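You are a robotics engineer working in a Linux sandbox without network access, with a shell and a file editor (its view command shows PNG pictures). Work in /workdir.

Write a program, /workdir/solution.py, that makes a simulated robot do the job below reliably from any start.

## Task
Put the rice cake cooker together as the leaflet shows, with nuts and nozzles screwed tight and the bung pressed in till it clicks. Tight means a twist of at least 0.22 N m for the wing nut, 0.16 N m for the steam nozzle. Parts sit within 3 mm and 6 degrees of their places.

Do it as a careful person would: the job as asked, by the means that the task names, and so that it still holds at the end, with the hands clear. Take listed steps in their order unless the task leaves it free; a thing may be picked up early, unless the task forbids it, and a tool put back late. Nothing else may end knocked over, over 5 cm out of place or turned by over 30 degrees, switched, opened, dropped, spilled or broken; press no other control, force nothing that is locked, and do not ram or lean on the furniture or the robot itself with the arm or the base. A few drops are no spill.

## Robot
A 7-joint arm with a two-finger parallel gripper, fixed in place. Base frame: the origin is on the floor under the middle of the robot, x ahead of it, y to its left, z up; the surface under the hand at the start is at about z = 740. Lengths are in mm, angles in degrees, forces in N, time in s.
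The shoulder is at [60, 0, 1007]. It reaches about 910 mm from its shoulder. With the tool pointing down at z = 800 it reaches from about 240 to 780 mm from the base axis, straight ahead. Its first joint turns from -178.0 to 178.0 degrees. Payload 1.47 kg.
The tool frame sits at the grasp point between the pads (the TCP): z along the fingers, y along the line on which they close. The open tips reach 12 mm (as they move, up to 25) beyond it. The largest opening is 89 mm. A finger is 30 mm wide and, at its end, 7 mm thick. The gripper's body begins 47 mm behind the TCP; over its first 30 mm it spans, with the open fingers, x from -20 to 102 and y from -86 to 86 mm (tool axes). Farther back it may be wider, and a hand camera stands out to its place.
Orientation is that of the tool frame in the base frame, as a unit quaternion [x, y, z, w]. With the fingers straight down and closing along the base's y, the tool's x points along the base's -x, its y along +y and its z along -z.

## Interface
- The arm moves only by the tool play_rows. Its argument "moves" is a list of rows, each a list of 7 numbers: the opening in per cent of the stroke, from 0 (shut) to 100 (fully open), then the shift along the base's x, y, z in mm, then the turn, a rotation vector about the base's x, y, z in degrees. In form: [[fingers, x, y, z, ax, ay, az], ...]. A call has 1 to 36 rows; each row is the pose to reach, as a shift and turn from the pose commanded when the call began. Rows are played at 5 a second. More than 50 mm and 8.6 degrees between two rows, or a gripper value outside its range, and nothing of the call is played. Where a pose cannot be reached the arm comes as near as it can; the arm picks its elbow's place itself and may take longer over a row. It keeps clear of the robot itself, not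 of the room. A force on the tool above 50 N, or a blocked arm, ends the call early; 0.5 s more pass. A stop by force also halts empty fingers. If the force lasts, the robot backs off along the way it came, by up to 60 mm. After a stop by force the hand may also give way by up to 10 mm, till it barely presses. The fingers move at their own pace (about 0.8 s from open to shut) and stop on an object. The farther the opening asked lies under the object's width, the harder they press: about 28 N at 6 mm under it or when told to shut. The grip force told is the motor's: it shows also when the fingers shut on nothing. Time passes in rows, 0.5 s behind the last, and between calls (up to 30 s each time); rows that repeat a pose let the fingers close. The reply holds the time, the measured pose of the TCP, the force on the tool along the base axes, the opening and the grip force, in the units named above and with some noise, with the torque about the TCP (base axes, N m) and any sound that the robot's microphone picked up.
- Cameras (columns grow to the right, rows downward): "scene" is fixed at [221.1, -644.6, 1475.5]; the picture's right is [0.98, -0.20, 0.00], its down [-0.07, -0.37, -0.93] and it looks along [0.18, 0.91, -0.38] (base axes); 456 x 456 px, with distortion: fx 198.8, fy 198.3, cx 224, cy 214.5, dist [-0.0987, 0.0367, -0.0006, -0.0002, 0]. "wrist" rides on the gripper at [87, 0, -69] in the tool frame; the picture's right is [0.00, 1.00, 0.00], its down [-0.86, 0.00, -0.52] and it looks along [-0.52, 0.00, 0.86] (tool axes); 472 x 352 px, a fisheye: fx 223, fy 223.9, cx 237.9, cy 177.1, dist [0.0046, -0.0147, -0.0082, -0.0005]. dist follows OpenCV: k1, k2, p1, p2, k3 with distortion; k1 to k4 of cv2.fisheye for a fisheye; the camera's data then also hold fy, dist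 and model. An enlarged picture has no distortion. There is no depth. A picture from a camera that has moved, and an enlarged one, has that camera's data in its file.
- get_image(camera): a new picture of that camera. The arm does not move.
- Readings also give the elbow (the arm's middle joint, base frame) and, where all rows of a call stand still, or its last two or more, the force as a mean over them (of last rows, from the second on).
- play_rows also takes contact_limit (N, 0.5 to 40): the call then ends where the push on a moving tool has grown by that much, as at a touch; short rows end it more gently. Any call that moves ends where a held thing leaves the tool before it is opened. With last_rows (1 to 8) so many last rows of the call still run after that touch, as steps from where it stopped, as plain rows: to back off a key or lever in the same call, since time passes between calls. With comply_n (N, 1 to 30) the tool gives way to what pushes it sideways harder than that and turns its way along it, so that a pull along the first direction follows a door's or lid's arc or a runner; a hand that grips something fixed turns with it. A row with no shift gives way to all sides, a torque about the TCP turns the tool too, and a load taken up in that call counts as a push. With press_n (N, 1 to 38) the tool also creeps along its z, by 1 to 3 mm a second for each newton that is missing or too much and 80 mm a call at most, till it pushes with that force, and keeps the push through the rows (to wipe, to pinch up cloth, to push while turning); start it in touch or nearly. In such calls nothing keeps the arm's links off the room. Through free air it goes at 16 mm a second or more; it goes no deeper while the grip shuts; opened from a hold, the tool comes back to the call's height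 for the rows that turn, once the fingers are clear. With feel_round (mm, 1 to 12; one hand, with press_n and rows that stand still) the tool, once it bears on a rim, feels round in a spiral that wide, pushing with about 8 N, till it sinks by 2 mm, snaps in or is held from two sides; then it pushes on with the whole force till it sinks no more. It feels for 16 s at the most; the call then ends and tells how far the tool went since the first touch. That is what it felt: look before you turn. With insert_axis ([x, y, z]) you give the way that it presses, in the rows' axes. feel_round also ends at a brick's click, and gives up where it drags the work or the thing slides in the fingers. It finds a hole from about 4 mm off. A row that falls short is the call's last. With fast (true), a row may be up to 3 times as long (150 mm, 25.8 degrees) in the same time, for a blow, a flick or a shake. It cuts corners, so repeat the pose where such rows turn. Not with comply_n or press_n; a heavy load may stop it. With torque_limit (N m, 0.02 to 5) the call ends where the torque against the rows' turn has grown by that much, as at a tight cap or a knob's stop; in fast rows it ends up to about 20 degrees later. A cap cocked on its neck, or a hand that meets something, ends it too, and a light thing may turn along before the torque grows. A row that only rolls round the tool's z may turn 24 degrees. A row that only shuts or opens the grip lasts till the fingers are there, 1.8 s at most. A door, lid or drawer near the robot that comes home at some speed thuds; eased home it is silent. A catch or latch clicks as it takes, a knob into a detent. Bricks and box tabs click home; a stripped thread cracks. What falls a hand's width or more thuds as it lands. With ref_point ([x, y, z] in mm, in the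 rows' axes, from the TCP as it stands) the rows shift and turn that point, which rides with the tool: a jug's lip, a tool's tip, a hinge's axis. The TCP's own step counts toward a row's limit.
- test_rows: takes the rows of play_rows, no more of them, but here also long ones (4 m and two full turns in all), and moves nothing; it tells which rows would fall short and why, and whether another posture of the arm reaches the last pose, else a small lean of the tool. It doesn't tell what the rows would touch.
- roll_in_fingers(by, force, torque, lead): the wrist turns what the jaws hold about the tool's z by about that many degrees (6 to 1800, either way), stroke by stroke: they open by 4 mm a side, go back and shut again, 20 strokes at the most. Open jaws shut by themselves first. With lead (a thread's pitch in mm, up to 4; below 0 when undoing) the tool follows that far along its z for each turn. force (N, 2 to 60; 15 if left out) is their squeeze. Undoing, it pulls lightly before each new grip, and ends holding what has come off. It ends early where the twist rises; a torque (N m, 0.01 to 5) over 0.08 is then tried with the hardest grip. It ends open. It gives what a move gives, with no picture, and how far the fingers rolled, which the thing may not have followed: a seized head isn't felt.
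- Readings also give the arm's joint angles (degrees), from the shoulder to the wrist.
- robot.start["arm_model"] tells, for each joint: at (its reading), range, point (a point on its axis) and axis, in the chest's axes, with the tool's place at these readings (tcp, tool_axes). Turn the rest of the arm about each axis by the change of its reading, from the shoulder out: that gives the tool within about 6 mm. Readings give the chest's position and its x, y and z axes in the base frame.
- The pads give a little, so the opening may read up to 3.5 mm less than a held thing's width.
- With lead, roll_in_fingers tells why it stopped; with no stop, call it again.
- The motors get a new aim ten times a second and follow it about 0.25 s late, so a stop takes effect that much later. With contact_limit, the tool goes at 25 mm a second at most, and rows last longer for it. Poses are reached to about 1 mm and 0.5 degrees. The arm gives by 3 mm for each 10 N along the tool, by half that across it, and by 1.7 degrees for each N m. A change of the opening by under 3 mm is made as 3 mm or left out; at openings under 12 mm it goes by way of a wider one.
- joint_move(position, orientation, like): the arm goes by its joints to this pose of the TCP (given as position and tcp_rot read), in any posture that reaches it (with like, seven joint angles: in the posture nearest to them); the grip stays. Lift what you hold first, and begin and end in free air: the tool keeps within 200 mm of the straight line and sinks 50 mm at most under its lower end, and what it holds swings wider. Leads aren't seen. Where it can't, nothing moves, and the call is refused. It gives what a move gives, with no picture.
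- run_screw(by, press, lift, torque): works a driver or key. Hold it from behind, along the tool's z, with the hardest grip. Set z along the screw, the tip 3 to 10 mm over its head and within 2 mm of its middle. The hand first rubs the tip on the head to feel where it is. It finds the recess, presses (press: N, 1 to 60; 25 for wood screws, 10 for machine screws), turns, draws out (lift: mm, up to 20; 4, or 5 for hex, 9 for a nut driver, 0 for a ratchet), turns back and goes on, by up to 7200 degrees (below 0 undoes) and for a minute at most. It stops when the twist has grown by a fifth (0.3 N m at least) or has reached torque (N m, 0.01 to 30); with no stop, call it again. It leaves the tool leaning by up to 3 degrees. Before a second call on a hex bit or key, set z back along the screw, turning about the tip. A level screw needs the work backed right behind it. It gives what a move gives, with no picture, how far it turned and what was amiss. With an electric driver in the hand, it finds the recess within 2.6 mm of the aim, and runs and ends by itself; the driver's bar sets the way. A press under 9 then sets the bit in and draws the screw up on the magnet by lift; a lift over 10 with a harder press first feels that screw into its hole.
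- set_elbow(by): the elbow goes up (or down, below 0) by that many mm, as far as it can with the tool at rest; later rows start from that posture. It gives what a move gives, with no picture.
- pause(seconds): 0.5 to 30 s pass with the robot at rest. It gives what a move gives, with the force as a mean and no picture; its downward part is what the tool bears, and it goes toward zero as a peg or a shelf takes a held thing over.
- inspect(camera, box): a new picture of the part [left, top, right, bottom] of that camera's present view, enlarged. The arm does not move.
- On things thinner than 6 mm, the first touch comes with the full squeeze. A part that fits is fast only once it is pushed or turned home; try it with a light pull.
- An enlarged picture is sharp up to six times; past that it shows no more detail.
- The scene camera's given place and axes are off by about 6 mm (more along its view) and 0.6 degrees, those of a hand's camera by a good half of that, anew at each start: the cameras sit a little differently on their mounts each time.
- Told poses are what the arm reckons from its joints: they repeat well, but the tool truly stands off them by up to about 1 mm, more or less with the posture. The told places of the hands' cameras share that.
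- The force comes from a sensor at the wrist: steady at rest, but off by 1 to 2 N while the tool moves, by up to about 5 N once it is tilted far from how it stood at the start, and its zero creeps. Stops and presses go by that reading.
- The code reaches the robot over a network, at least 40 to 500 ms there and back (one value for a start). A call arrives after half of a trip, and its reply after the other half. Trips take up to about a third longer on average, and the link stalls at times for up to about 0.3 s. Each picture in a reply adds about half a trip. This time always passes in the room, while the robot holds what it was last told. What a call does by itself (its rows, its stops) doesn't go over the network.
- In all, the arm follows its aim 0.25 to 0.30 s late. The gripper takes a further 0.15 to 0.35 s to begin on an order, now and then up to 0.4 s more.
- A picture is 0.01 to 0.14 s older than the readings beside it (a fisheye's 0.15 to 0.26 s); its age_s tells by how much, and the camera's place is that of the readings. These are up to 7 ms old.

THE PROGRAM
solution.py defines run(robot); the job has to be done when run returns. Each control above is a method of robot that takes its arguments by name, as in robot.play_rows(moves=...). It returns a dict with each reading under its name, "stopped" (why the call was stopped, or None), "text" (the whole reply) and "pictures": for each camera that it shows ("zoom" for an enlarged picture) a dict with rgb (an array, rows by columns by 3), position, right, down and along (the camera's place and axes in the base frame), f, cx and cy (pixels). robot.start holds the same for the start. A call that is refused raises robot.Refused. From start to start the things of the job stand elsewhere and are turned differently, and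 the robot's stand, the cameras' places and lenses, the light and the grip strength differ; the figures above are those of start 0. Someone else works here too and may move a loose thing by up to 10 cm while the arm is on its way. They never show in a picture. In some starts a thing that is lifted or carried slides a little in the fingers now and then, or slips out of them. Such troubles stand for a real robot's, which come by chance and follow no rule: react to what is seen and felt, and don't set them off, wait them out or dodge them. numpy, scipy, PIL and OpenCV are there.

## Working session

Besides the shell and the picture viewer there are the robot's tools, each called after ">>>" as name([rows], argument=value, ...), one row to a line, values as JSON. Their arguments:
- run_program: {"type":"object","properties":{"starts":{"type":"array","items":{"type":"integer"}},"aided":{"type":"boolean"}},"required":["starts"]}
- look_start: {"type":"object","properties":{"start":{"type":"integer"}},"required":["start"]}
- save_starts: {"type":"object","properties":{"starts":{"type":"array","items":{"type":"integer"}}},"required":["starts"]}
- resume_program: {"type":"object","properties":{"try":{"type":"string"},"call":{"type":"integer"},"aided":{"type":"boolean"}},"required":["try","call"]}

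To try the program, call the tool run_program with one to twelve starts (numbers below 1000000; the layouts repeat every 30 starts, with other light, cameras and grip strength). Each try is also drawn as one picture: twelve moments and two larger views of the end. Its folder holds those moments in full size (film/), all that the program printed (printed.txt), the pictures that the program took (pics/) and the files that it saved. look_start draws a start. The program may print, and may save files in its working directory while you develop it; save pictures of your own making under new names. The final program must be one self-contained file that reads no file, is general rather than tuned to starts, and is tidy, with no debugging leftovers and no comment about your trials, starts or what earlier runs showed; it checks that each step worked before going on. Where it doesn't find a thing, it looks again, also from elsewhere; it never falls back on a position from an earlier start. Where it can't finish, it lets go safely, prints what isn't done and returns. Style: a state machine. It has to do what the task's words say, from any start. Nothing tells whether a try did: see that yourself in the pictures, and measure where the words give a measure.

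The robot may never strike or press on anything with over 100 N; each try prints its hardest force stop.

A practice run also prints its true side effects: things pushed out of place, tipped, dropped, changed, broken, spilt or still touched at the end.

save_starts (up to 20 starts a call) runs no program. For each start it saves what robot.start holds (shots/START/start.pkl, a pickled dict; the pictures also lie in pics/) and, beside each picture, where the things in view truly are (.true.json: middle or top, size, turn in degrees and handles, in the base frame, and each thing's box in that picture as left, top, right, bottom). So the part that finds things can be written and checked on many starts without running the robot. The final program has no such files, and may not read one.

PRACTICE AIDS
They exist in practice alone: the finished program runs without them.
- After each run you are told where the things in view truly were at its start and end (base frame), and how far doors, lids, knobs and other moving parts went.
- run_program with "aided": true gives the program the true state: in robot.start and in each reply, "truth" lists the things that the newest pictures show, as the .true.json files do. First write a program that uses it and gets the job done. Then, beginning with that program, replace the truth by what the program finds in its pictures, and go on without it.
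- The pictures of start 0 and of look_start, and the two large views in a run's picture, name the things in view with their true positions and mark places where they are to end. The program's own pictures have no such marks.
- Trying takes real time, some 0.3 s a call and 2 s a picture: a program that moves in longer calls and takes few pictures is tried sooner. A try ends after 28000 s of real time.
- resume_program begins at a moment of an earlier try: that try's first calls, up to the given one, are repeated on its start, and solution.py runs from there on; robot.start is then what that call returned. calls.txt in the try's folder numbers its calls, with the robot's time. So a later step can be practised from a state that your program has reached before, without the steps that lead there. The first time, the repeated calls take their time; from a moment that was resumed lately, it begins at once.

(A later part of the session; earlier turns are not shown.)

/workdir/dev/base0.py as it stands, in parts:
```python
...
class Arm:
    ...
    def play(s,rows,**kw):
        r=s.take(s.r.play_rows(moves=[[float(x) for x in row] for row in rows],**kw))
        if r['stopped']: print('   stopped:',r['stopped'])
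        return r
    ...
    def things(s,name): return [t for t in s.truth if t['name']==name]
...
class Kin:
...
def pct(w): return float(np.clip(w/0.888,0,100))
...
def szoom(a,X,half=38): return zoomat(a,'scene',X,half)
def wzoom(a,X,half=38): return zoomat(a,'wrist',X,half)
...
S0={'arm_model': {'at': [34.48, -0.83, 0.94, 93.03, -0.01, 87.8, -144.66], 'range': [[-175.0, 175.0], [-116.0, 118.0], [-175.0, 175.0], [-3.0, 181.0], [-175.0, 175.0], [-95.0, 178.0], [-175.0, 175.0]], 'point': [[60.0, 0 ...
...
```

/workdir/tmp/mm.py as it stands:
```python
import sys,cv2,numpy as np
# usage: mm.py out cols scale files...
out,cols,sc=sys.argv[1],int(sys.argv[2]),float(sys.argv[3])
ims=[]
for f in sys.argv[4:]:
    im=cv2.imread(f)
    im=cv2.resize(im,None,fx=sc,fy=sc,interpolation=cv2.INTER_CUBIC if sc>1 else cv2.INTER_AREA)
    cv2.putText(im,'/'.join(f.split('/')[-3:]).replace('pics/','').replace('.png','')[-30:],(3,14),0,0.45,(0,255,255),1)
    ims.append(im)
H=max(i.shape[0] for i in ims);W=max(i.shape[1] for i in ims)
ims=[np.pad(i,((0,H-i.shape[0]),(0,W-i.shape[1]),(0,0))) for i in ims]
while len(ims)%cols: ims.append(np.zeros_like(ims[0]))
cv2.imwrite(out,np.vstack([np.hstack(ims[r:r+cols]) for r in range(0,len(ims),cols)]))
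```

View /workdir/tmp/a.png

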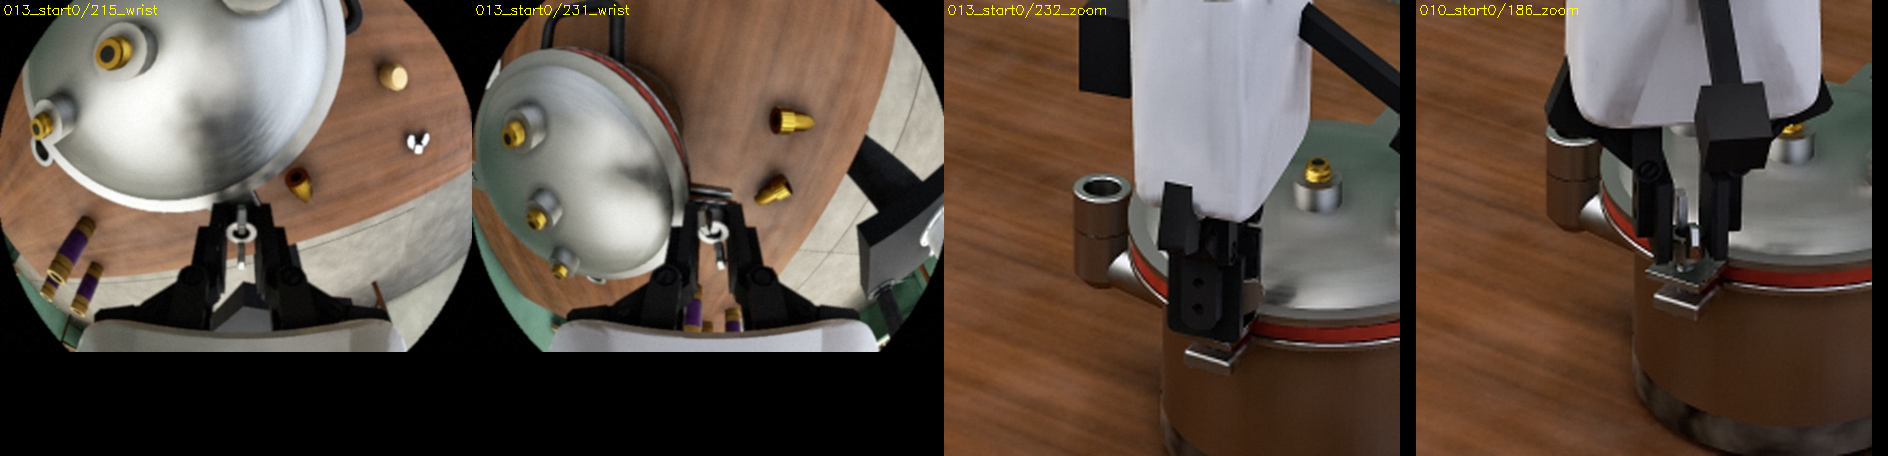

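```bash
cd /workdir; cat > dev/e10.py <<'E'
import time
def run(robot):
    t0=time.time()
    a=Arm(robot); a.kin=Kin(S0); a.g=0
    def sh(tag): r=a.last; t=a.things('wing nut')[0]; print(tag,r['time'],r['position'],r['gripper_width'],r['grip_force'],r.get('mean force') or r['contact_force'],r['moment'],round(np.degrees(np.arctan2(a.R[1,0],a.R[0,0])),1),t['centre'],t['yaw'],[(x['centre'],x['tilt']) for x in a.things('cooker lid')])
    wzoom(a,a.p-[0,0,18],45)
    a.play([[pct(26),0,0,0,0,0,0],[pct(26),0,0,4,0,0,0],[pct(26),0,0,4,0,0,8],[pct(26),0,0,4,0,0,16],[pct(26),0,0,4,0,0,16],[0,0,0,4,0,0,16]]); sh('up'); wzoom(a,a.p-[0,0,18],45)
    for k in range(16):
        r=a.play([[0,0,0,0,0,0,-2.5*(i+1)] for i in range(2)]+[[0,0,0,0,0,0,-5]]*2); sh('slow')
        if abs(r['moment'][2])>.5: break
    wzoom(a,a.p-[0,0,18],45); szoom(a,[533,439,860],25)
E
cat dev/base0.py dev/e10.py > solution.py
```

```text
(no output)
```

>>> resume_program(try="013_start0", call=188, aided=true)

```text
start 0: the program ran to its end; ended at 364 s after 21 calls; force stops 0; side effects: bumbong nut0 is still touched; picture: runs/014_start0/film.png
truly, at the start (base frame, mm): cooker drum middle [530.0, 440.0, 800.0], turned -41.0 degrees; splash plate middle [775.0, 261.0, 786.0], turned 54.0 degrees; sealing ring middle [655.0, 77.0, 744.0], turned 140.0 degrees; cooker lid middle [397.0, 722.0, 755.0], turned -58.0 degrees; bamboo tube middle [135.0, 515.0, 795.0], turned -98.0 degrees; bamboo tube middle [260.0, 526.0, 795.0], turned -170.0 degrees; bamboo tube middle [98.0, 600.0, 795.0], turned -29.0 degrees; wing nut middle [292.0, 427.0, 748.0], turned -16.0 degrees; wing nut middle [570.0, 175.0, 748.0], turned 125.0 degrees; steam nozzle middle [453.0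, 283.0, 751.0], turned -125.0 degrees; steam nozzle middle [390.0, 335.0, 751.0], turned 158.0 degrees; steam nozzle middle [339.0, 382.0, 751.0], turned -58.0 degrees; filler bung middle [605.0, 265.0, 755.0], turned 169.0 degrees
truly, at the end (base frame, mm): cooker drum middle [531.0, 440.0, 800.0], turned -42.0 degrees; sealing ring middle [534.0, 438.0, 844.0], turned -90.0 degrees; cooker lid middle [532.0, 437.0, 870.0], turned -42.0 degrees; bamboo tube middle [135.0, 515.0, 795.0], turned -98.0 degrees; bamboo tube middle [260.0, 526.0, 795.0], turned -170.0 degrees; bamboo tube middle [98.0, 600.0, 795.0], turned -29.0 degrees; wing nut middle [466.0, 364.0, 863.0], turned -73.0 degrees; wing nut middle [570.0, 175.0, 748.0], turned 125.0 degrees; steam nozzle middle [453.0, 283.0, 751.0], turned -125.0 degrees; steam nozzle middle [390.0, 335.0, 751.0], turned 158.0 degrees; steam nozzle middle [687.0, 59.0, 760.0], turned -176.0 degrees; filler bung middle [605.0, 265.0, 755.0], turned 169.0 degrees
up 335.3 [466.6, 363.0, 881.8] 16.8 27.9 [0.36, 0.25, 0.22] [0.04, -0.01, 0.0] -15.3 [468.0, 362.0, 863.0] -14.0 [([533.0, 439.0, 867.0], 3)]
slow 337.6 [466.6, 363.1, 881.8] 16.8 27.8 [0.24, 0.21, 0.53] [0.01, 0.01, 0.03] -20.1 [468.0, 362.0, 863.0] -19.0 [([533.0, 438.0, 867.0], 3)]
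slow 339.2 [466.6, 363.1, 881.8] 16.8 28.1 [-0.13, 0.05, 0.17] [0.02, -0.04, 0.04] -25.5 [468.0, 362.0, 863.0] -25.0 [([533.0, 438.0, 868.0], 3)]
slow 341.0 [466.7, 363.2, 881.8] 16.8 27.3 [0.07, -0.1, 0.34] [0.04, 0.02, 0.04] -30.1 [468.0, 362.0, 863.0] -29.0 [([532.0, 438.0, 868.0], 3)]
slow 342.7 [466.7, 363.3, 881.8] 16.8 28.2 [0.25, -0.18, 0.4] [0.03, 0.0, 0.04] -35.4 [468.0, 362.0, 863.0] -34.0 [([532.0, 438.0, 868.0], 3)]
slow 344.5 [466.7, 363.3, 881.7] 16.8 28.0 [-0.02, -0.04, 0.53] [0.04, -0.01, 0.05] -40.2 [468.0, 362.0, 863.0] -39.0 [([532.0, 438.0, 868.0], 4)]
slow 346.2 [466.7, 363.4, 881.7] 16.8 28.1 [0.22, 0.19, 0.4] [0.0, 0.02, 0.04] -45.4 [468.0, 362.0, 863.0] -44.0 [([532.0, 438.0, 868.0], 4)]
slow 347.9 [466.8, 363.4, 881.7] 16.8 27.8 [0.12, 0.06, 0.53] [0.03, 0.02, 0.04] -50.1 [468.0, 363.0, 863.0] -49.0 [([532.0, 438.0, 868.0], 4)]
slow 349.6 [466.8, 363.4, 881.7] 16.8 28.0 [1.4, 2.01, 0.33] [-0.03, -0.02, 0.05] -55.4 [468.0, 362.0, 863.0] -54.0 [([532.0, 438.0, 869.0], 4)]
slow 351.3 [466.8, 363.4, 881.7] 16.8 28.0 [2.01, 1.88, 0.52] [0.01, 0.05, 0.05] -60.1 [468.0, 362.0, 863.0] -59.0 [([532.0, 438.0, 869.0], 4)]
slow 353.0 [466.8, 363.3, 881.7] 16.8 28.5 [2.53, 2.77, 0.32] [0.04, -0.02, 0.05] -65.5 [468.0, 362.0, 863.0] -63.0 [([532.0, 438.0, 869.0], 4)]
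slow 354.7 [466.5, 363.4, 881.7] 16.8 27.8 [2.82, 2.37, 0.3] [0.0, -0.05, 0.05] -70.2 [467.0, 362.0, 863.0] -65.0 [([532.0, 438.0, 869.0], 4)]
slow 356.4 [466.7, 363.1, 881.7] 16.8 28.0 [0.31, 0.26, 0.59] [0.0, -0.02, 0.04] -75.5 [467.0, 362.0, 863.0] -66.0 [([532.0, 438.0, 869.0], 4)]
slow 358.1 [466.7, 362.8, 881.7] 16.5 27.9 [-0.15, -0.52, 0.51] [0.02, 0.0, 0.01] -80.3 [467.0, 362.0, 863.0] -66.0 [([532.0, 438.0, 869.0], 4)]
slow 359.8 [466.7, 363.3, 881.7] 15.9 27.7 [0.51, 0.33, 0.59] [-0.01, 0.01, 0.0] -85.4 [467.0, 362.0, 863.0] -66.0 [([532.0, 438.0, 869.0], 4)]
slow 361.5 [466.7, 363.2, 881.6] 15.9 28.4 [0.01, 0.03, 0.49] [0.02, -0.01, 0.04] -90.3 [467.0, 363.0, 863.0] -70.0 [([532.0, 438.0, 869.0], 4)]
slow 363.1 [465.3, 364.5, 881.8] 15.9 27.9 [-1.6, 1.56, 0.49] [0.0, 0.01, 0.5] -94.5 [466.0, 364.0, 863.0] -73.0 [([532.0, 438.0, 870.0], 4)]
```

```bash
cd /workdir; python3 tmp/mm.py tmp/a.png 4 1 $(ls runs/014_start0/pics/*.png | tail -4)
```

```text
(no output)
```

View /workdir/tmp/a.png

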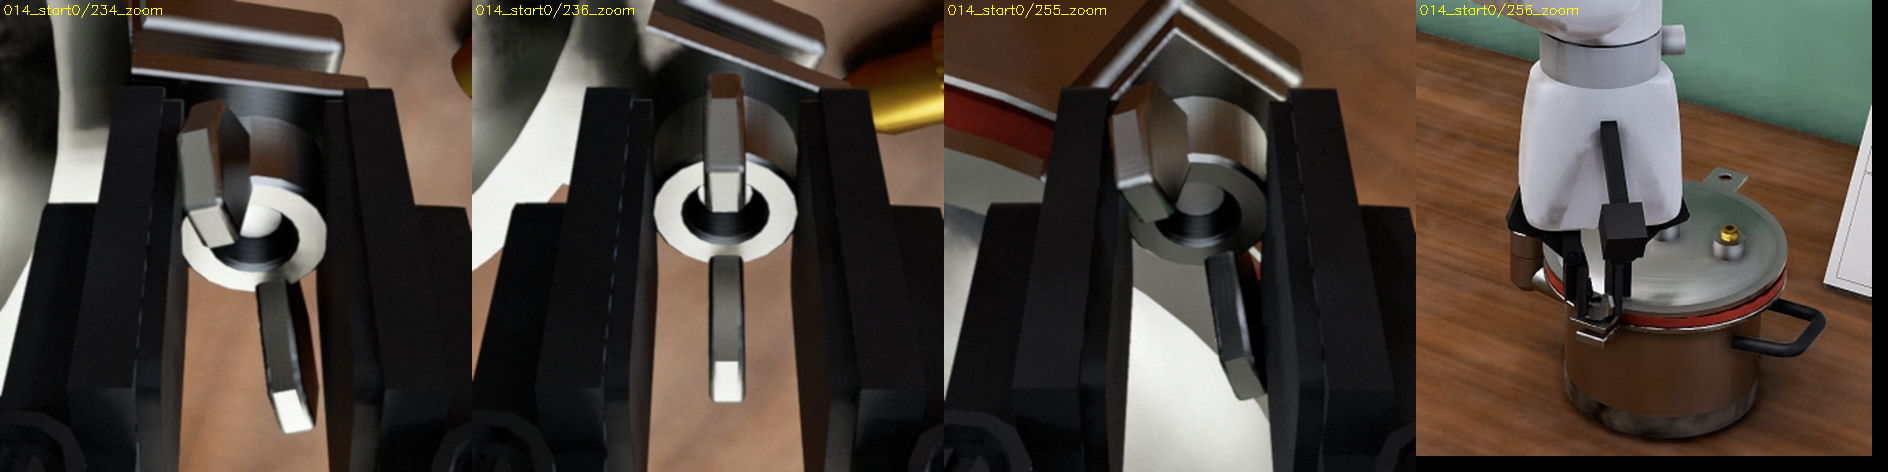

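```bash
cd /workdir && cat dev/base0.py && ls dev tmp runs
```

```text
import numpy as np, cv2, pickle
from scipy.spatial.transform import Rotation as Rot
def unit(v):
    v=np.asarray(v,float); return v/np.linalg.norm(v)
def rv(axis,deg): return Rot.from_rotvec(unit(axis)*np.radians(deg)).as_matrix()
DOWN=np.diag([-1.,1,-1])
def down(yaw,pitch=0):
    return rv([0,0,1],yaw)@DOWN@rv([0,1,0],pitch)
CAMP=np.array([87.,0,-69])
class Arm:
    def __init__(s,robot):
        s.r=robot; s.take(robot.start); s.g=100 if s.w>85 else 0
    def take(s,r):
        if 'position' in r:
            s.p=np.array(r['position'],float); s.R=Rot.from_quat(r['tcp_rot']).as_matrix(); s.w=r['gripper_width']; s.q=r['joint angles']; s.last=r
        if r.get('truth'): s.truth=r['truth']
        return r
    def rows(s,p,R,g,step=45,astep=8):
        d=np.asarray(p,float)-s.p; w=np.degrees(Rot.from_matrix(R@s.R.T).as_rotvec())
        n=max(1,int(np.ceil(max(np.linalg.norm(d)/step,np.linalg.norm(w)/astep))))
        return [[g,*(d*k/n),*(w*k/n)] for k in range(1,n+1)]
    def play(s,rows,**kw):
        r=s.take(s.r.play_rows(moves=[[float(x) for x in row] for row in rows],**kw))
        if r['stopped']: print('   stopped:',r['stopped'])
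        return r
    def go(s,p=None,R=None,g=None,step=45,astep=8,**kw):
        p=s.p if p is None else np.asarray(p,float); R=s.R if R is None else R
        if g is not None: s.g=g
        while True:
            rows=s.rows(p,R,s.g,step,astep)
            r=s.play(rows[:36],**kw)
            if len(rows)<=36 or r['stopped']: return r
    def grip(s,g):
        s.g=g; return s.play([[g,0,0,0,0,0,0]]*2)
    def show(s,tag=''):
        r=s.last
        print(tag,'t',r['time'],'p',r['position'],'w',r['gripper_width'],r['grip_force'],'F',r['contact_force'],r.get('mean force'),'M',r['moment'],'q',r['joint angles'],{k:v for k,v in r.items() if k not in('text','time','position','tcp_rot','gripper_width','grip_force','contact_force','mean force','moment','joint angles','truth','pictures','elbow','chest position','chest axes','stopped','arm_model',"joints allow a turn about the tool's z of")})
    def things(s,name): return [t for t in s.truth if t['name']==name]
    def zoom(s,z,c=(238,177)):
        h=236/z
        return s.take(s.r.inspect(camera='wrist',box=[int(c[0]-h),int(c[1]-h),int(c[0]+h),int(c[1]+h)]))
    def pic(s): return s.take(s.r.get_image(camera='wrist'))
    def view(s,target,dist,yaw,pitch=-31.2):
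        R=down(yaw,-pitch)
        al=R@np.array([-.5174,0,.8558])
        p=np.asarray(target,float)-al*dist-R@CAMP
        return s.go(p,R)
class Kin:
    def __init__(s,start):
        m=start['arm_model']; o=np.array(start['chest position'],float)
        s.q0=np.array(m['at']); s.rng=np.array(m['range']); s.pt=np.array(m['point'])+o; s.ax=np.array([unit(a) for a in m['axis']])
        s.tcp=np.array(m['tcp'])+o; s.R0=Rot.from_matrix(np.array(m['tool_axes']).T).as_matrix()
    def fk(s,q):
        R=np.eye(3); t=np.zeros(3); P=[];A=[]
        for i in range(7):
            P.append(R@s.pt[i]+t); A.append(R@s.ax[i])
            r=cv2.Rodrigues(s.ax[i]*np.radians(q[i]-s.q0[i]))[0]
            t=t+R@(s.pt[i]-r@s.pt[i]); R=R@r
        return R@s.tcp+t,R@s.R0,np.array(P),np.array(A)
    def ik(s,p,R,seed):
        q=np.array(seed,float)
        for it in range(60):
            t,Rq,P,A=s.fk(q)
            e=np.r_[(p-t)/300,cv2.Rodrigues(R@Rq.T)[0].ravel()]
            if np.linalg.norm(e)<1e-3 and it>8: return q
            J=np.vstack([np.cross(A,t-P).T/300,A.T])
            Ji=J.T@np.linalg.inv(J@J.T+1e-4*np.eye(6))
            n=np.zeros(7); n[2]=-np.radians(q[2])*0.5
            d=Ji@e+(np.eye(7)-Ji@J)@n*(it<30)
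            d*=min(1,0.4/np.abs(d).max())
            q=q+np.degrees(d); q[[4,6]]=(q[[4,6]]+180)%360-180
            q=np.clip(q,s.rng[:,0]-[0,0,0,0,9,0,9],s.rng[:,1]+[0,0,0,0,9,0,9])
        return None
    def solve(s,p,R):
        az=np.degrees(np.arctan2(p[1],p[0]-60))
        return s.ik(np.asarray(p,float),R,[az,10,0,70,0,60,0])
def jmove(a,p,R):
    q=a.kin.solve(p,R)
    kw={} if q is None else {'like':[float(x) for x in q]}
    try: r=a.take(a.r.joint_move(position=[float(x) for x in p],orientation=[float(x) for x in Rot.from_matrix(R).as_quat()],**kw))
    except a.r.Refused as e:
        print('REFUSED',e,q); return None
    a.show('jm %s'%(None if q is None else np.round(q)))
    return r
def jview(a,target,dist,yaw,pitch=-31.2):
    R=down(yaw,-pitch); al=R@np.array([-.5174,0,.8558])
    return jmove(a,np.asarray(target,float)-al*dist-R@CAMP,R)
def proj(pic,X):
    d=np.atleast_2d(X)-pic['position']; x=d@pic['right']; y=d@pic['down']; z=d@pic['along']
    fy=pic.get('fy',pic['f']); k=pic.get('dist')
    if pic.get('model')=='fisheye':
        r=np.hypot(x,y)+1e-9; t=np.arctan2(r,z); t2=t*t
        s=t*(1+t2*(k[0]+t2*(k[1]+t2*(k[2]+t2*k[3]))))/r
    elif k is not None:
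        r2=(x*x+y*y)/z**2; s=(1+k[0]*r2+k[1]*r2*r2)/z
    else: s=1/z
    return np.c_[pic['cx']+pic['f']*x*s,pic['cy']+fy*y*s]
def zoomat(a,cam,X,half):
    pic={k:np.array(v) if isinstance(v,list) else v for k,v in S0['pictures'][cam].items()}; pic['rgb']=np.zeros((352,472) if cam=='wrist' else (456,456))
    if cam=='wrist':
        p0=np.array(S0['position']); R0=Rot.from_quat(S0['tcp_rot']).as_matrix(); D=a.R@R0.T
        for k in('right','down','along'): pic[k]=D@pic[k]
        pic['position']=a.p+D@(pic['position']-p0)
    u=proj(pic,X)[0]
    return a.take(a.r.inspect(camera=cam,box=[max(0,int(u[0]-half)),max(0,int(u[1]-half)),min(pic['rgb'].shape[1],int(u[0]+half)),min(pic['rgb'].shape[0],int(u[1]+half))]))
def tilt(az,lean,yawrel=180):
    # tool leans its tip toward azimuth az; camera outward (up) for yawrel 180
    return rv([-np.sin(np.radians(az)),np.cos(np.radians(az)),0],-lean)@down(az+yawrel)
def azim(p): return np.degrees(np.arctan2(p[1],p[0]-60))
def pct(w): return float(np.clip(w/0.888,0,100))
def tip(w):
    s=(w/2+ (35.465-44.4)+0)  # placeholder
    return np.interp(w,[0,20,40,60,88.8],[25,24.3,22.5,19.5,12])
def szoom(a,X,half=38): return zoomat(a,'scene',X,half)
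def wzoom(a,X,half=38): return zoomat(a,'wrist',X,half)
def tr(a,*names):
    for n in names:
        for t in a.things(n): print('     T',n,t['centre'],t['yaw'],t['tilt'])
S0={'arm_model': {'at': [34.48, -0.83, 0.94, 93.03, -0.01, 87.8, -144.66], 'range': [[-175.0, 175.0], [-116.0, 118.0], [-175.0, 175.0], [-3.0, 181.0], [-175.0, 175.0], [-95.0, 178.0], [-175.0, 175.0]], 'point': [[60.0, 0.0, 0.0], [60.0, 0.0, 0.0], [56.5, -2.4, 293.0], [99.3, 28.0, 293.7], [380.6, 228.1, 358.1], [380.6, 228.1, 358.1], [442.6, 272.1, 261.1]], 'axis': [[0.0, 0.0, 1.0], [-0.5661, 0.8243, 0.0], [-0.012, -0.0082, 0.9999], [-0.5796, 0.8149, -0.0002], [0.8143, 0.5791, -0.0383], [-0.5796, 0.8149, -0.0005], [0.0003, -0.0003, -1.0]], 'slides': [False, False, False, False, False, False, False], 'tcp': [442.6, 272.1, 111.3], 'tool_axes': [[-1.0, -0.0014, -0.0003], [-0.0014, 1.0, -0.0003], [0.0003, -0.0003, -1.0]]}, 'chest position': [0.1, 0.0, 1006.9], 'position': [442.9, 272.0, 1118.3], 'tcp_rot': [-0.001, 1.0, 0.0, 0.0], 'pictures': {'scene': {'position': [221.1, -644.6, 1475.5], 'right': [0.9801, -0.1984, 0.0], 'down': [-0.0747, -0.3691, -0.9264], 'along': [0.1838, 0.908, -0.3766], 'f': 198.8, 'cx': 224.0, 'cy': 214.5, 'fy': 198.3, 'dist': [-0.0987, 0.0367, -0.0006, -0.0002, 0.0], 'model': 'radial', 'age_s': 0.035}, 'wrist': {'position': [356.2, 271.8, 1187.4], 'right': [-0.0006, 1.0, 0.0002], 'down': [0.8558, 0.0005, 0.5174], 'along': [0.5174, 0.0004, -0.8558], 'f': 223.0, 'cx': 237.9, 'cy': 177.1, 'fy': 223.9, 'dist': [0.0046, -0.0147, -0.0082, -0.0005], 'model': 'fisheye', 'age_s': 0.225}}}
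Z=np.array([0,0,1.])
def hz(az): return np.array([np.cos(np.radians(az)),np.sin(np.radians(az)),0])
def lying_R(az,th):
    u=hz(az); c,s=np.cos(np.radians(th)),np.sin(np.radians(th))
    x=u*c-Z*s; z=-Z*c-u*s
    return np.c_[x,np.cross(z,x),z]
dev:
base0.py
e1.py
e10.py
e2.py
e3.py
e4.py
e5.py
e6.py
e7.py
e8.py
e9.py
fit0.py

runs:
002_start0
003_start0
004_start0
005_start0
006_start0
007_start0
008_start0
009_start0
010_start0
011_start0
012_start0
013_start0
014_start0

tmp:
P0.pkl
P1.pkl
a.png
b.png
g1.py
g2.py
g3.py
g4.py
g5.py
m_scene0.png
m_scene1.png
m_wrist0.png
m_wrist1.png
mm.py
mont.py
```

```bash
cd /workdir && cat dev/fit0.py && cat tmp/g2.py && cat tmp/g4.py && cat dev/e10.py && cat dev/e9.py
```

```text
import numpy as np, cv2, pickle
from scipy.optimize import least_squares
from scipy.ndimage import map_coordinates
exec(open('/workdir/dev/base0.py').read())
def corrected(pic,m):
    A=np.array([pic['right'],pic['down'],pic['along']]).T
    B=A@cv2.Rodrigues(np.radians(np.asarray(m[3:6],float)))[0]
    o=dict(pic); o['position']=pic['position']+A@np.asarray(m[:3]); o['right'],o['down'],o['along']=B.T
    k=1+m[6]/100; o['f']=pic['f']*k
    if 'fy' in pic: o['fy']=pic['fy']*k
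    return o
def circ(c,r,n=48,a0=0,a1=360):
    t=np.radians(np.linspace(a0,a1,n,endpoint=False))
    return np.asarray(c)+r*np.c_[np.cos(t),np.sin(t),0*t],np.c_[-np.sin(t),np.cos(t),0*t]
def seg(a,b,n=6):
    a=np.asarray(a,float);b=np.asarray(b,float);t=(np.arange(n)+.5)/n
    return a+t[:,None]*(b-a),np.tile(unit(b-a),(n,1))
def cyl(c,r,z0,z1,eye,n=5):
    d=eye[:2]-np.asarray(c[:2]);L=np.linalg.norm(d);b=np.arctan2(d[1],d[0]);h=np.arccos(min(1,r/L))
    o=[seg([c[0]+r*np.cos(b+s*h),c[1]+r*np.sin(b+s*h),z0],[c[0]+r*np.cos(b+s*h),c[1]+r*np.sin(b+s*h),z1],n) for s in(-1,1)]
    return cat(o)
def cat(l): return np.vstack([x[0] for x in l]),np.vstack([x[1] for x in l])
def edges(pic,X,T,rng):
    if 'f32' not in pic: pic['f32']=cv2.GaussianBlur(np.sqrt(pic['rgb'].astype(np.float32)/255)*255,(0,0),0.7)
    u=proj(pic,X);t=proj(pic,X+T*.1)-u;t/=np.linalg.norm(t,axis=1)[:,None];n=np.c_[t[:,1],-t[:,0]]
    s=np.arange(-rng-1,rng+1.01,.5)
    P=0
    for k in(-1.5,0,1.5):
        g=(u[:,None]+s[None,:,None]*n[:,None]+k*t[:,None]).astype(np.float32)
        P=P+cv2.remap(pic['f32'],g[...,0],g[...,1],cv2.INTER_LINEAR,borderMode=cv2.BORDER_REPLICATE)/3
    G=np.linalg.norm(P[:,2:]-P[:,:-2],axis=2);s=s[1:-1]
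    pk=np.zeros_like(G);pk[:,1:-1]=(G[:,1:-1]>=G[:,2:])&(G[:,1:-1]>G[:,:-2])
    i=np.argmax(G*pk*np.exp(-(s/rng)**2),1).clip(1,len(s)-2);r=np.arange(len(i))
    a,b,c=G[r,i-1],G[r,i],G[r,i+1]
    off=s[i]+.25*(a-c)/np.minimum(a-2*b+c,-1e-6)
    H,W=pic['rgb'].shape[:2]
    ok=(b>5)&(pk[r,i]>0)&(u[:,0]>3)&(u[:,0]<W-4)&(u[:,1]>3)&(u[:,1]<H-4)
    return u+off[:,None]*n,n,ok
def fit(items,P,free,rngs=(10,6,4,3,2.5)):
    # items: (pic, model(P,eye)->X,T)
    def setp(x):
        Q=dict(P);Q.update(zip(free,x));return Q
    M=lambda Q:[Q.get('m%d'%i,0) for i in range(7)]
    x=np.array([P[k] for k in free],float)
    for rng in rngs:
        Q=setp(x);obs=[]
        for pic,mod in items:
            c=corrected(pic,M(Q));X,T=mod(Q,c['position']);obs.append(edges(c,X,T,rng));pic['f32']=c['f32']
        def res(x):
            Q=setp(x);o=[]
            for (pic,mod),(u,n,ok) in zip(items,obs):
                c=corrected(pic,M(Q));o.append((((proj(c,mod(Q,c['position'])[0])-u)*n).sum(1))[ok])
            return np.concatenate(o)
        r=least_squares(res,x,loss='cauchy',f_scale=max(.5,rng/5),diff_step=None,max_nfev=15);x=r.x
    print('med resid',np.median(np.abs(r.fun)),len(r.fun))
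    return setp(x)
def draw(items,P,out,cols=4,sc=1):
    ims=[]
    for pic,mod in items:
        c=corrected(pic,[P.get('m%d'%i,0) for i in range(7)]);im=cv2.resize(pic['rgb'][:,:,::-1],None,fx=sc,fy=sc,interpolation=cv2.INTER_CUBIC)
        for u in proj(c,mod(P,c['position'])[0]): cv2.circle(im,(int(((u[0]+.5)*sc-.5)*16),int(((u[1]+.5)*sc-.5)*16)),12,(0,255,0),-1,cv2.LINE_AA,4)
        ims.append(im)
    while len(ims)%cols: ims.append(np.zeros_like(ims[0]))
    cv2.imwrite(out,np.vstack([np.hstack(ims[r:r+cols]) for r in range(0,len(ims),cols)]))
def backp(pic,u,z):
    d=pic['right']*(u[0]-pic['cx'])/pic['f']+pic['down']*(u[1]-pic['cy'])/pic['f']+pic['along']
    return pic['position']+d*(z-pic['position'][2])/d[2]
def tri(obs):
    A=0;b=0
    for pic,u in obs:
        d=unit(pic['right']*(u[0]-pic['cx'])/pic['f']+pic['down']*(u[1]-pic['cy'])/pic['f']+pic['along'])
        N=np.eye(3)-np.outer(d,d);A=A+N;b=b+N@pic['position']
    return np.linalg.solve(A,b)
exec(open('/workdir/dev/fit0.py').read())
log=pickle.load(open('runs/005_start0/log.pkl','rb'))
D=[l[1] for l in log if l[0]=='drumz'];L=[l[1] for l in log if l[0]=='lidz'];S=[l[1] for l in log if l[0]=='platez']
def frame(P,k):
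    return np.array([P[k+'x'],P[k+'y'],0]),rv([0,0,1],P.get(k+'a',0))
def place(fn,k):
    def m(P,eye):
        o,R=frame(P,k);X,T=fn(P,(eye-o)@R);return X@R.T+o,T@R.T
    return m
def drum(P,e):
    l=[circ([0,0,P['z1']],P['r1'],90),circ([0,0,P['z2']],P['r2'],60),circ([-P['fx'],0,P['fz']],P['fo'],20),circ([-P['fx'],0,P['fz']],P['fi'],16)]
    for s in(-1,1):
        l+=[cyl([0,s*P['sy']],P['sr'],847,855,e,3),circ([0,s*P['sy'],P['sz']],P['sr']-.6,8),seg([-8,s*P['ly'],P['lz']],[8,s*P['ly'],P['lz']],4)]
        l+=[seg([k*P['lx'],s*92,P['lz']],[k*P['lx'],s*108,P['lz']],4) for k in(-1,1)]
    return cat(l)
def lid(P,e):
    l=[circ([0,0,P['lz1']],P['lr'],90)]
    for s in(-1,1):
        l+=[circ([0,s*P['hy'],P['lz1']],P['hr'],14),seg([-8,s*P['ey'],P['lz1']],[8,s*P['ey'],P['lz1']],4)]
        l+=[seg([k*P['ex'],s*90,P['lz1']],[k*P['ex'],s*108,P['lz1']],4) for k in(-1,1)]
    for s in(-1,0,1):
        l+=[circ([s*P['bx'],0,P['pz']],P['pr'],10),cyl([s*P['bx'],0],P['gr'],P['pz']-5,P['pz']-2,e,2),circ([s*P['bx'],0,P['bz']],P['br'],14)]
    return cat(l)
def plate(P,e):
    return cat([circ([0,0,P['sz1']],P['sr1'],90),cyl([0,0],P['kr'],818,828,e),cyl([0,0],P['rr'],780,800,e)])
P=dict(dx=531.9,dy=437.9,da=-41.2,z1=833,r1=86,z2=837,r2=68,fx=113,fz=838,fo=14,fi=9,sy=100,sr=4,sz=858,ly=110,lz=834,lx=11,
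 Lx=396,Ly=722,La=-58,lz1=743,lr=86,hy=100,hr=5,ey=112,ex=12,bx=50,pz=769,pr=3,gr=6,bz=762,br=11,
 Sx=774.5,Sy=261.5,sz1=770,sr1=65,kr=10,rr=3,m0=0,m1=0,m2=0,m3=0,m4=0,m5=0)
it=[(p,place(drum,'d')) for p in D]+[(p,place(lid,'L')) for p in L]+[(p,place(plate,'S')) for p in S]
P=fit(it,P,['dx','dy','da','Lx','Ly','La','Sx','Sy','sz1','z1','r1','z2','r2']+['m%d'%i for i in range(6)],(12,8,6))
P=fit(it,P,list(P),(6,4,3,2.5,2))
print({k:round(float(v),2) for k,v in P.items()})
pickle.dump(P,open('tmp/P0.pkl','wb'))
draw(it[:9],P,'tmp/a.png',3,1.4)
exec(open('/workdir/dev/fit0.py').read())
import json
P=pickle.load(open('tmp/P1.pkl','rb'));m=[P['m%d'%i] for i in range(7)]
def load(n):
    p={k:(np.array(v) if isinstance(v,list) else v) for k,v in json.load(open(n+'.json')).items()};p['rgb']=cv2.imread(n+'.png')[:,:,::-1];return p
def ortho(pic,o,ex,ey,h,res=.1,step=5):
    g=np.arange(-h,h,res);X,Y=np.meshgrid(g,-g);u=proj(pic,np.asarray(o)+X.reshape(-1,1)*np.asarray(ex)+Y.reshape(-1,1)*np.asarray(ey)).astype(np.float32).reshape(len(g),len(g),2)
    im=cv2.remap(np.ascontiguousarray(pic['rgb'][:,:,::-1]),u[...,0],u[...,1],cv2.INTER_CUBIC)
    for v in np.arange(-h,h,step):
        k=int(round((v+h)/res));im[k,::4]=(0,255,0) if abs(v)>1e-6 else (0,0,255);im[::4,k]=(0,255,0) if abs(v)>1e-6 else (0,0,255)
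    return im
if __name__=='__main__':
    a=corrected(load('runs/003_start0/pics/027_zoom'),m);b=corrected(load('runs/003_start0/pics/030_zoom'),m);c=corrected(load('runs/003_start0/pics/034_zoom'),m)
    R=rv([0,0,1],-16);i1=ortho(a,[292,427,749.5],R[:,0],R[:,1],30)
    R=rv([0,0,1],-58);u=R[:,1]*np.cos(.2)-np.array([0,0,1])*np.sin(.2)
    v=unit(b['position']-[339,382,751])
    for u in (R[:,0],R[:,1],-R[:,0],-R[:,1]): print(proj(b,np.array([339,382,751])+20*u))
    u=R[:,0]*np.cos(.2)-np.array([0,0,1])*np.sin(.2)
    i2=ortho(b,[339,382,751],unit(np.cross(u,v)),u,30)
    v=unit(c['position']-[605,265,755]);i3=ortho(c,[605,265,755],unit(np.cross([0,0,1],v)),[0,0,1],30)
    cv2.imwrite('tmp/a.png',np.hstack([i1,i2,i3]))
import time
def run(robot):
    t0=time.time()
    a=Arm(robot); a.kin=Kin(S0); a.g=0
    def sh(tag): r=a.last; t=a.things('wing nut')[0]; print(tag,r['time'],r['position'],r['gripper_width'],r['grip_force'],r.get('mean force') or r['contact_force'],r['moment'],round(np.degrees(np.arctan2(a.R[1,0],a.R[0,0])),1),t['centre'],t['yaw'],[(x['centre'],x['tilt']) for x in a.things('cooker lid')])
    wzoom(a,a.p-[0,0,18],45)
    a.play([[pct(26),0,0,0,0,0,0],[pct(26),0,0,4,0,0,0],[pct(26),0,0,4,0,0,8],[pct(26),0,0,4,0,0,16],[pct(26),0,0,4,0,0,16],[0,0,0,4,0,0,16]]); sh('up'); wzoom(a,a.p-[0,0,18],45)
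    for k in range(16):
        r=a.play([[0,0,0,0,0,0,-2.5*(i+1)] for i in range(2)]+[[0,0,0,0,0,0,-5]]*2); sh('slow')
        if abs(r['moment'][2])>.5: break
    wzoom(a,a.p-[0,0,18],45); szoom(a,[533,439,860],25)
import time
def run(robot):
    t0=time.time()
    a=Arm(robot); a.kin=Kin(S0); a.g=0
    D=np.array([532.45,438.67,0]); Da=-41.14
    T=D+rv([0,0,1],Da)@[0,-100,0]+[0,0,885.8]
    def sh(tag): r=a.last; t=a.things('wing nut')[0]; print(tag,r['time'],round(time.time()-t0),r['position'],r['gripper_width'],r.get('mean force') or r['contact_force'],r['moment'],round(np.degrees(np.arctan2(a.R[1,0],a.R[0,0])),1),t['centre'],t['yaw'],a.things('cooker drum')[0]['centre'],round(a.q[2]))
    o=pct(48); a.grip(o)
    for k in range(16):
        d=T-a.p if k==0 else np.zeros(3)
        a.play([[o,0,0,0,0,0,0]]+[[o,*d,0,0,22.5*(i+1)] for i in range(8)]+[[o,*d,0,0,180]]+[[0,*d,0,0,180]]); sh('regrip')
        r=a.play([[0,0,0,-.625*(i+1)/9,0,0,-20*(i+1)] for i in range(9)],torque_limit=.1); sh('turn')
        if r['stopped']: break
    a.pic()
    for k in range(14):
        r=a.play([[0,0,0,0,0,0,-2*(i+1)] for i in range(2)]+[[0,0,0,0,0,0,-4]]*2); sh('slow')
        if abs(r['moment'][2])>.45: break
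    a.pic(); szoom(a,T,12); tr(a,'wing nut','cooker drum','cooker lid')
```

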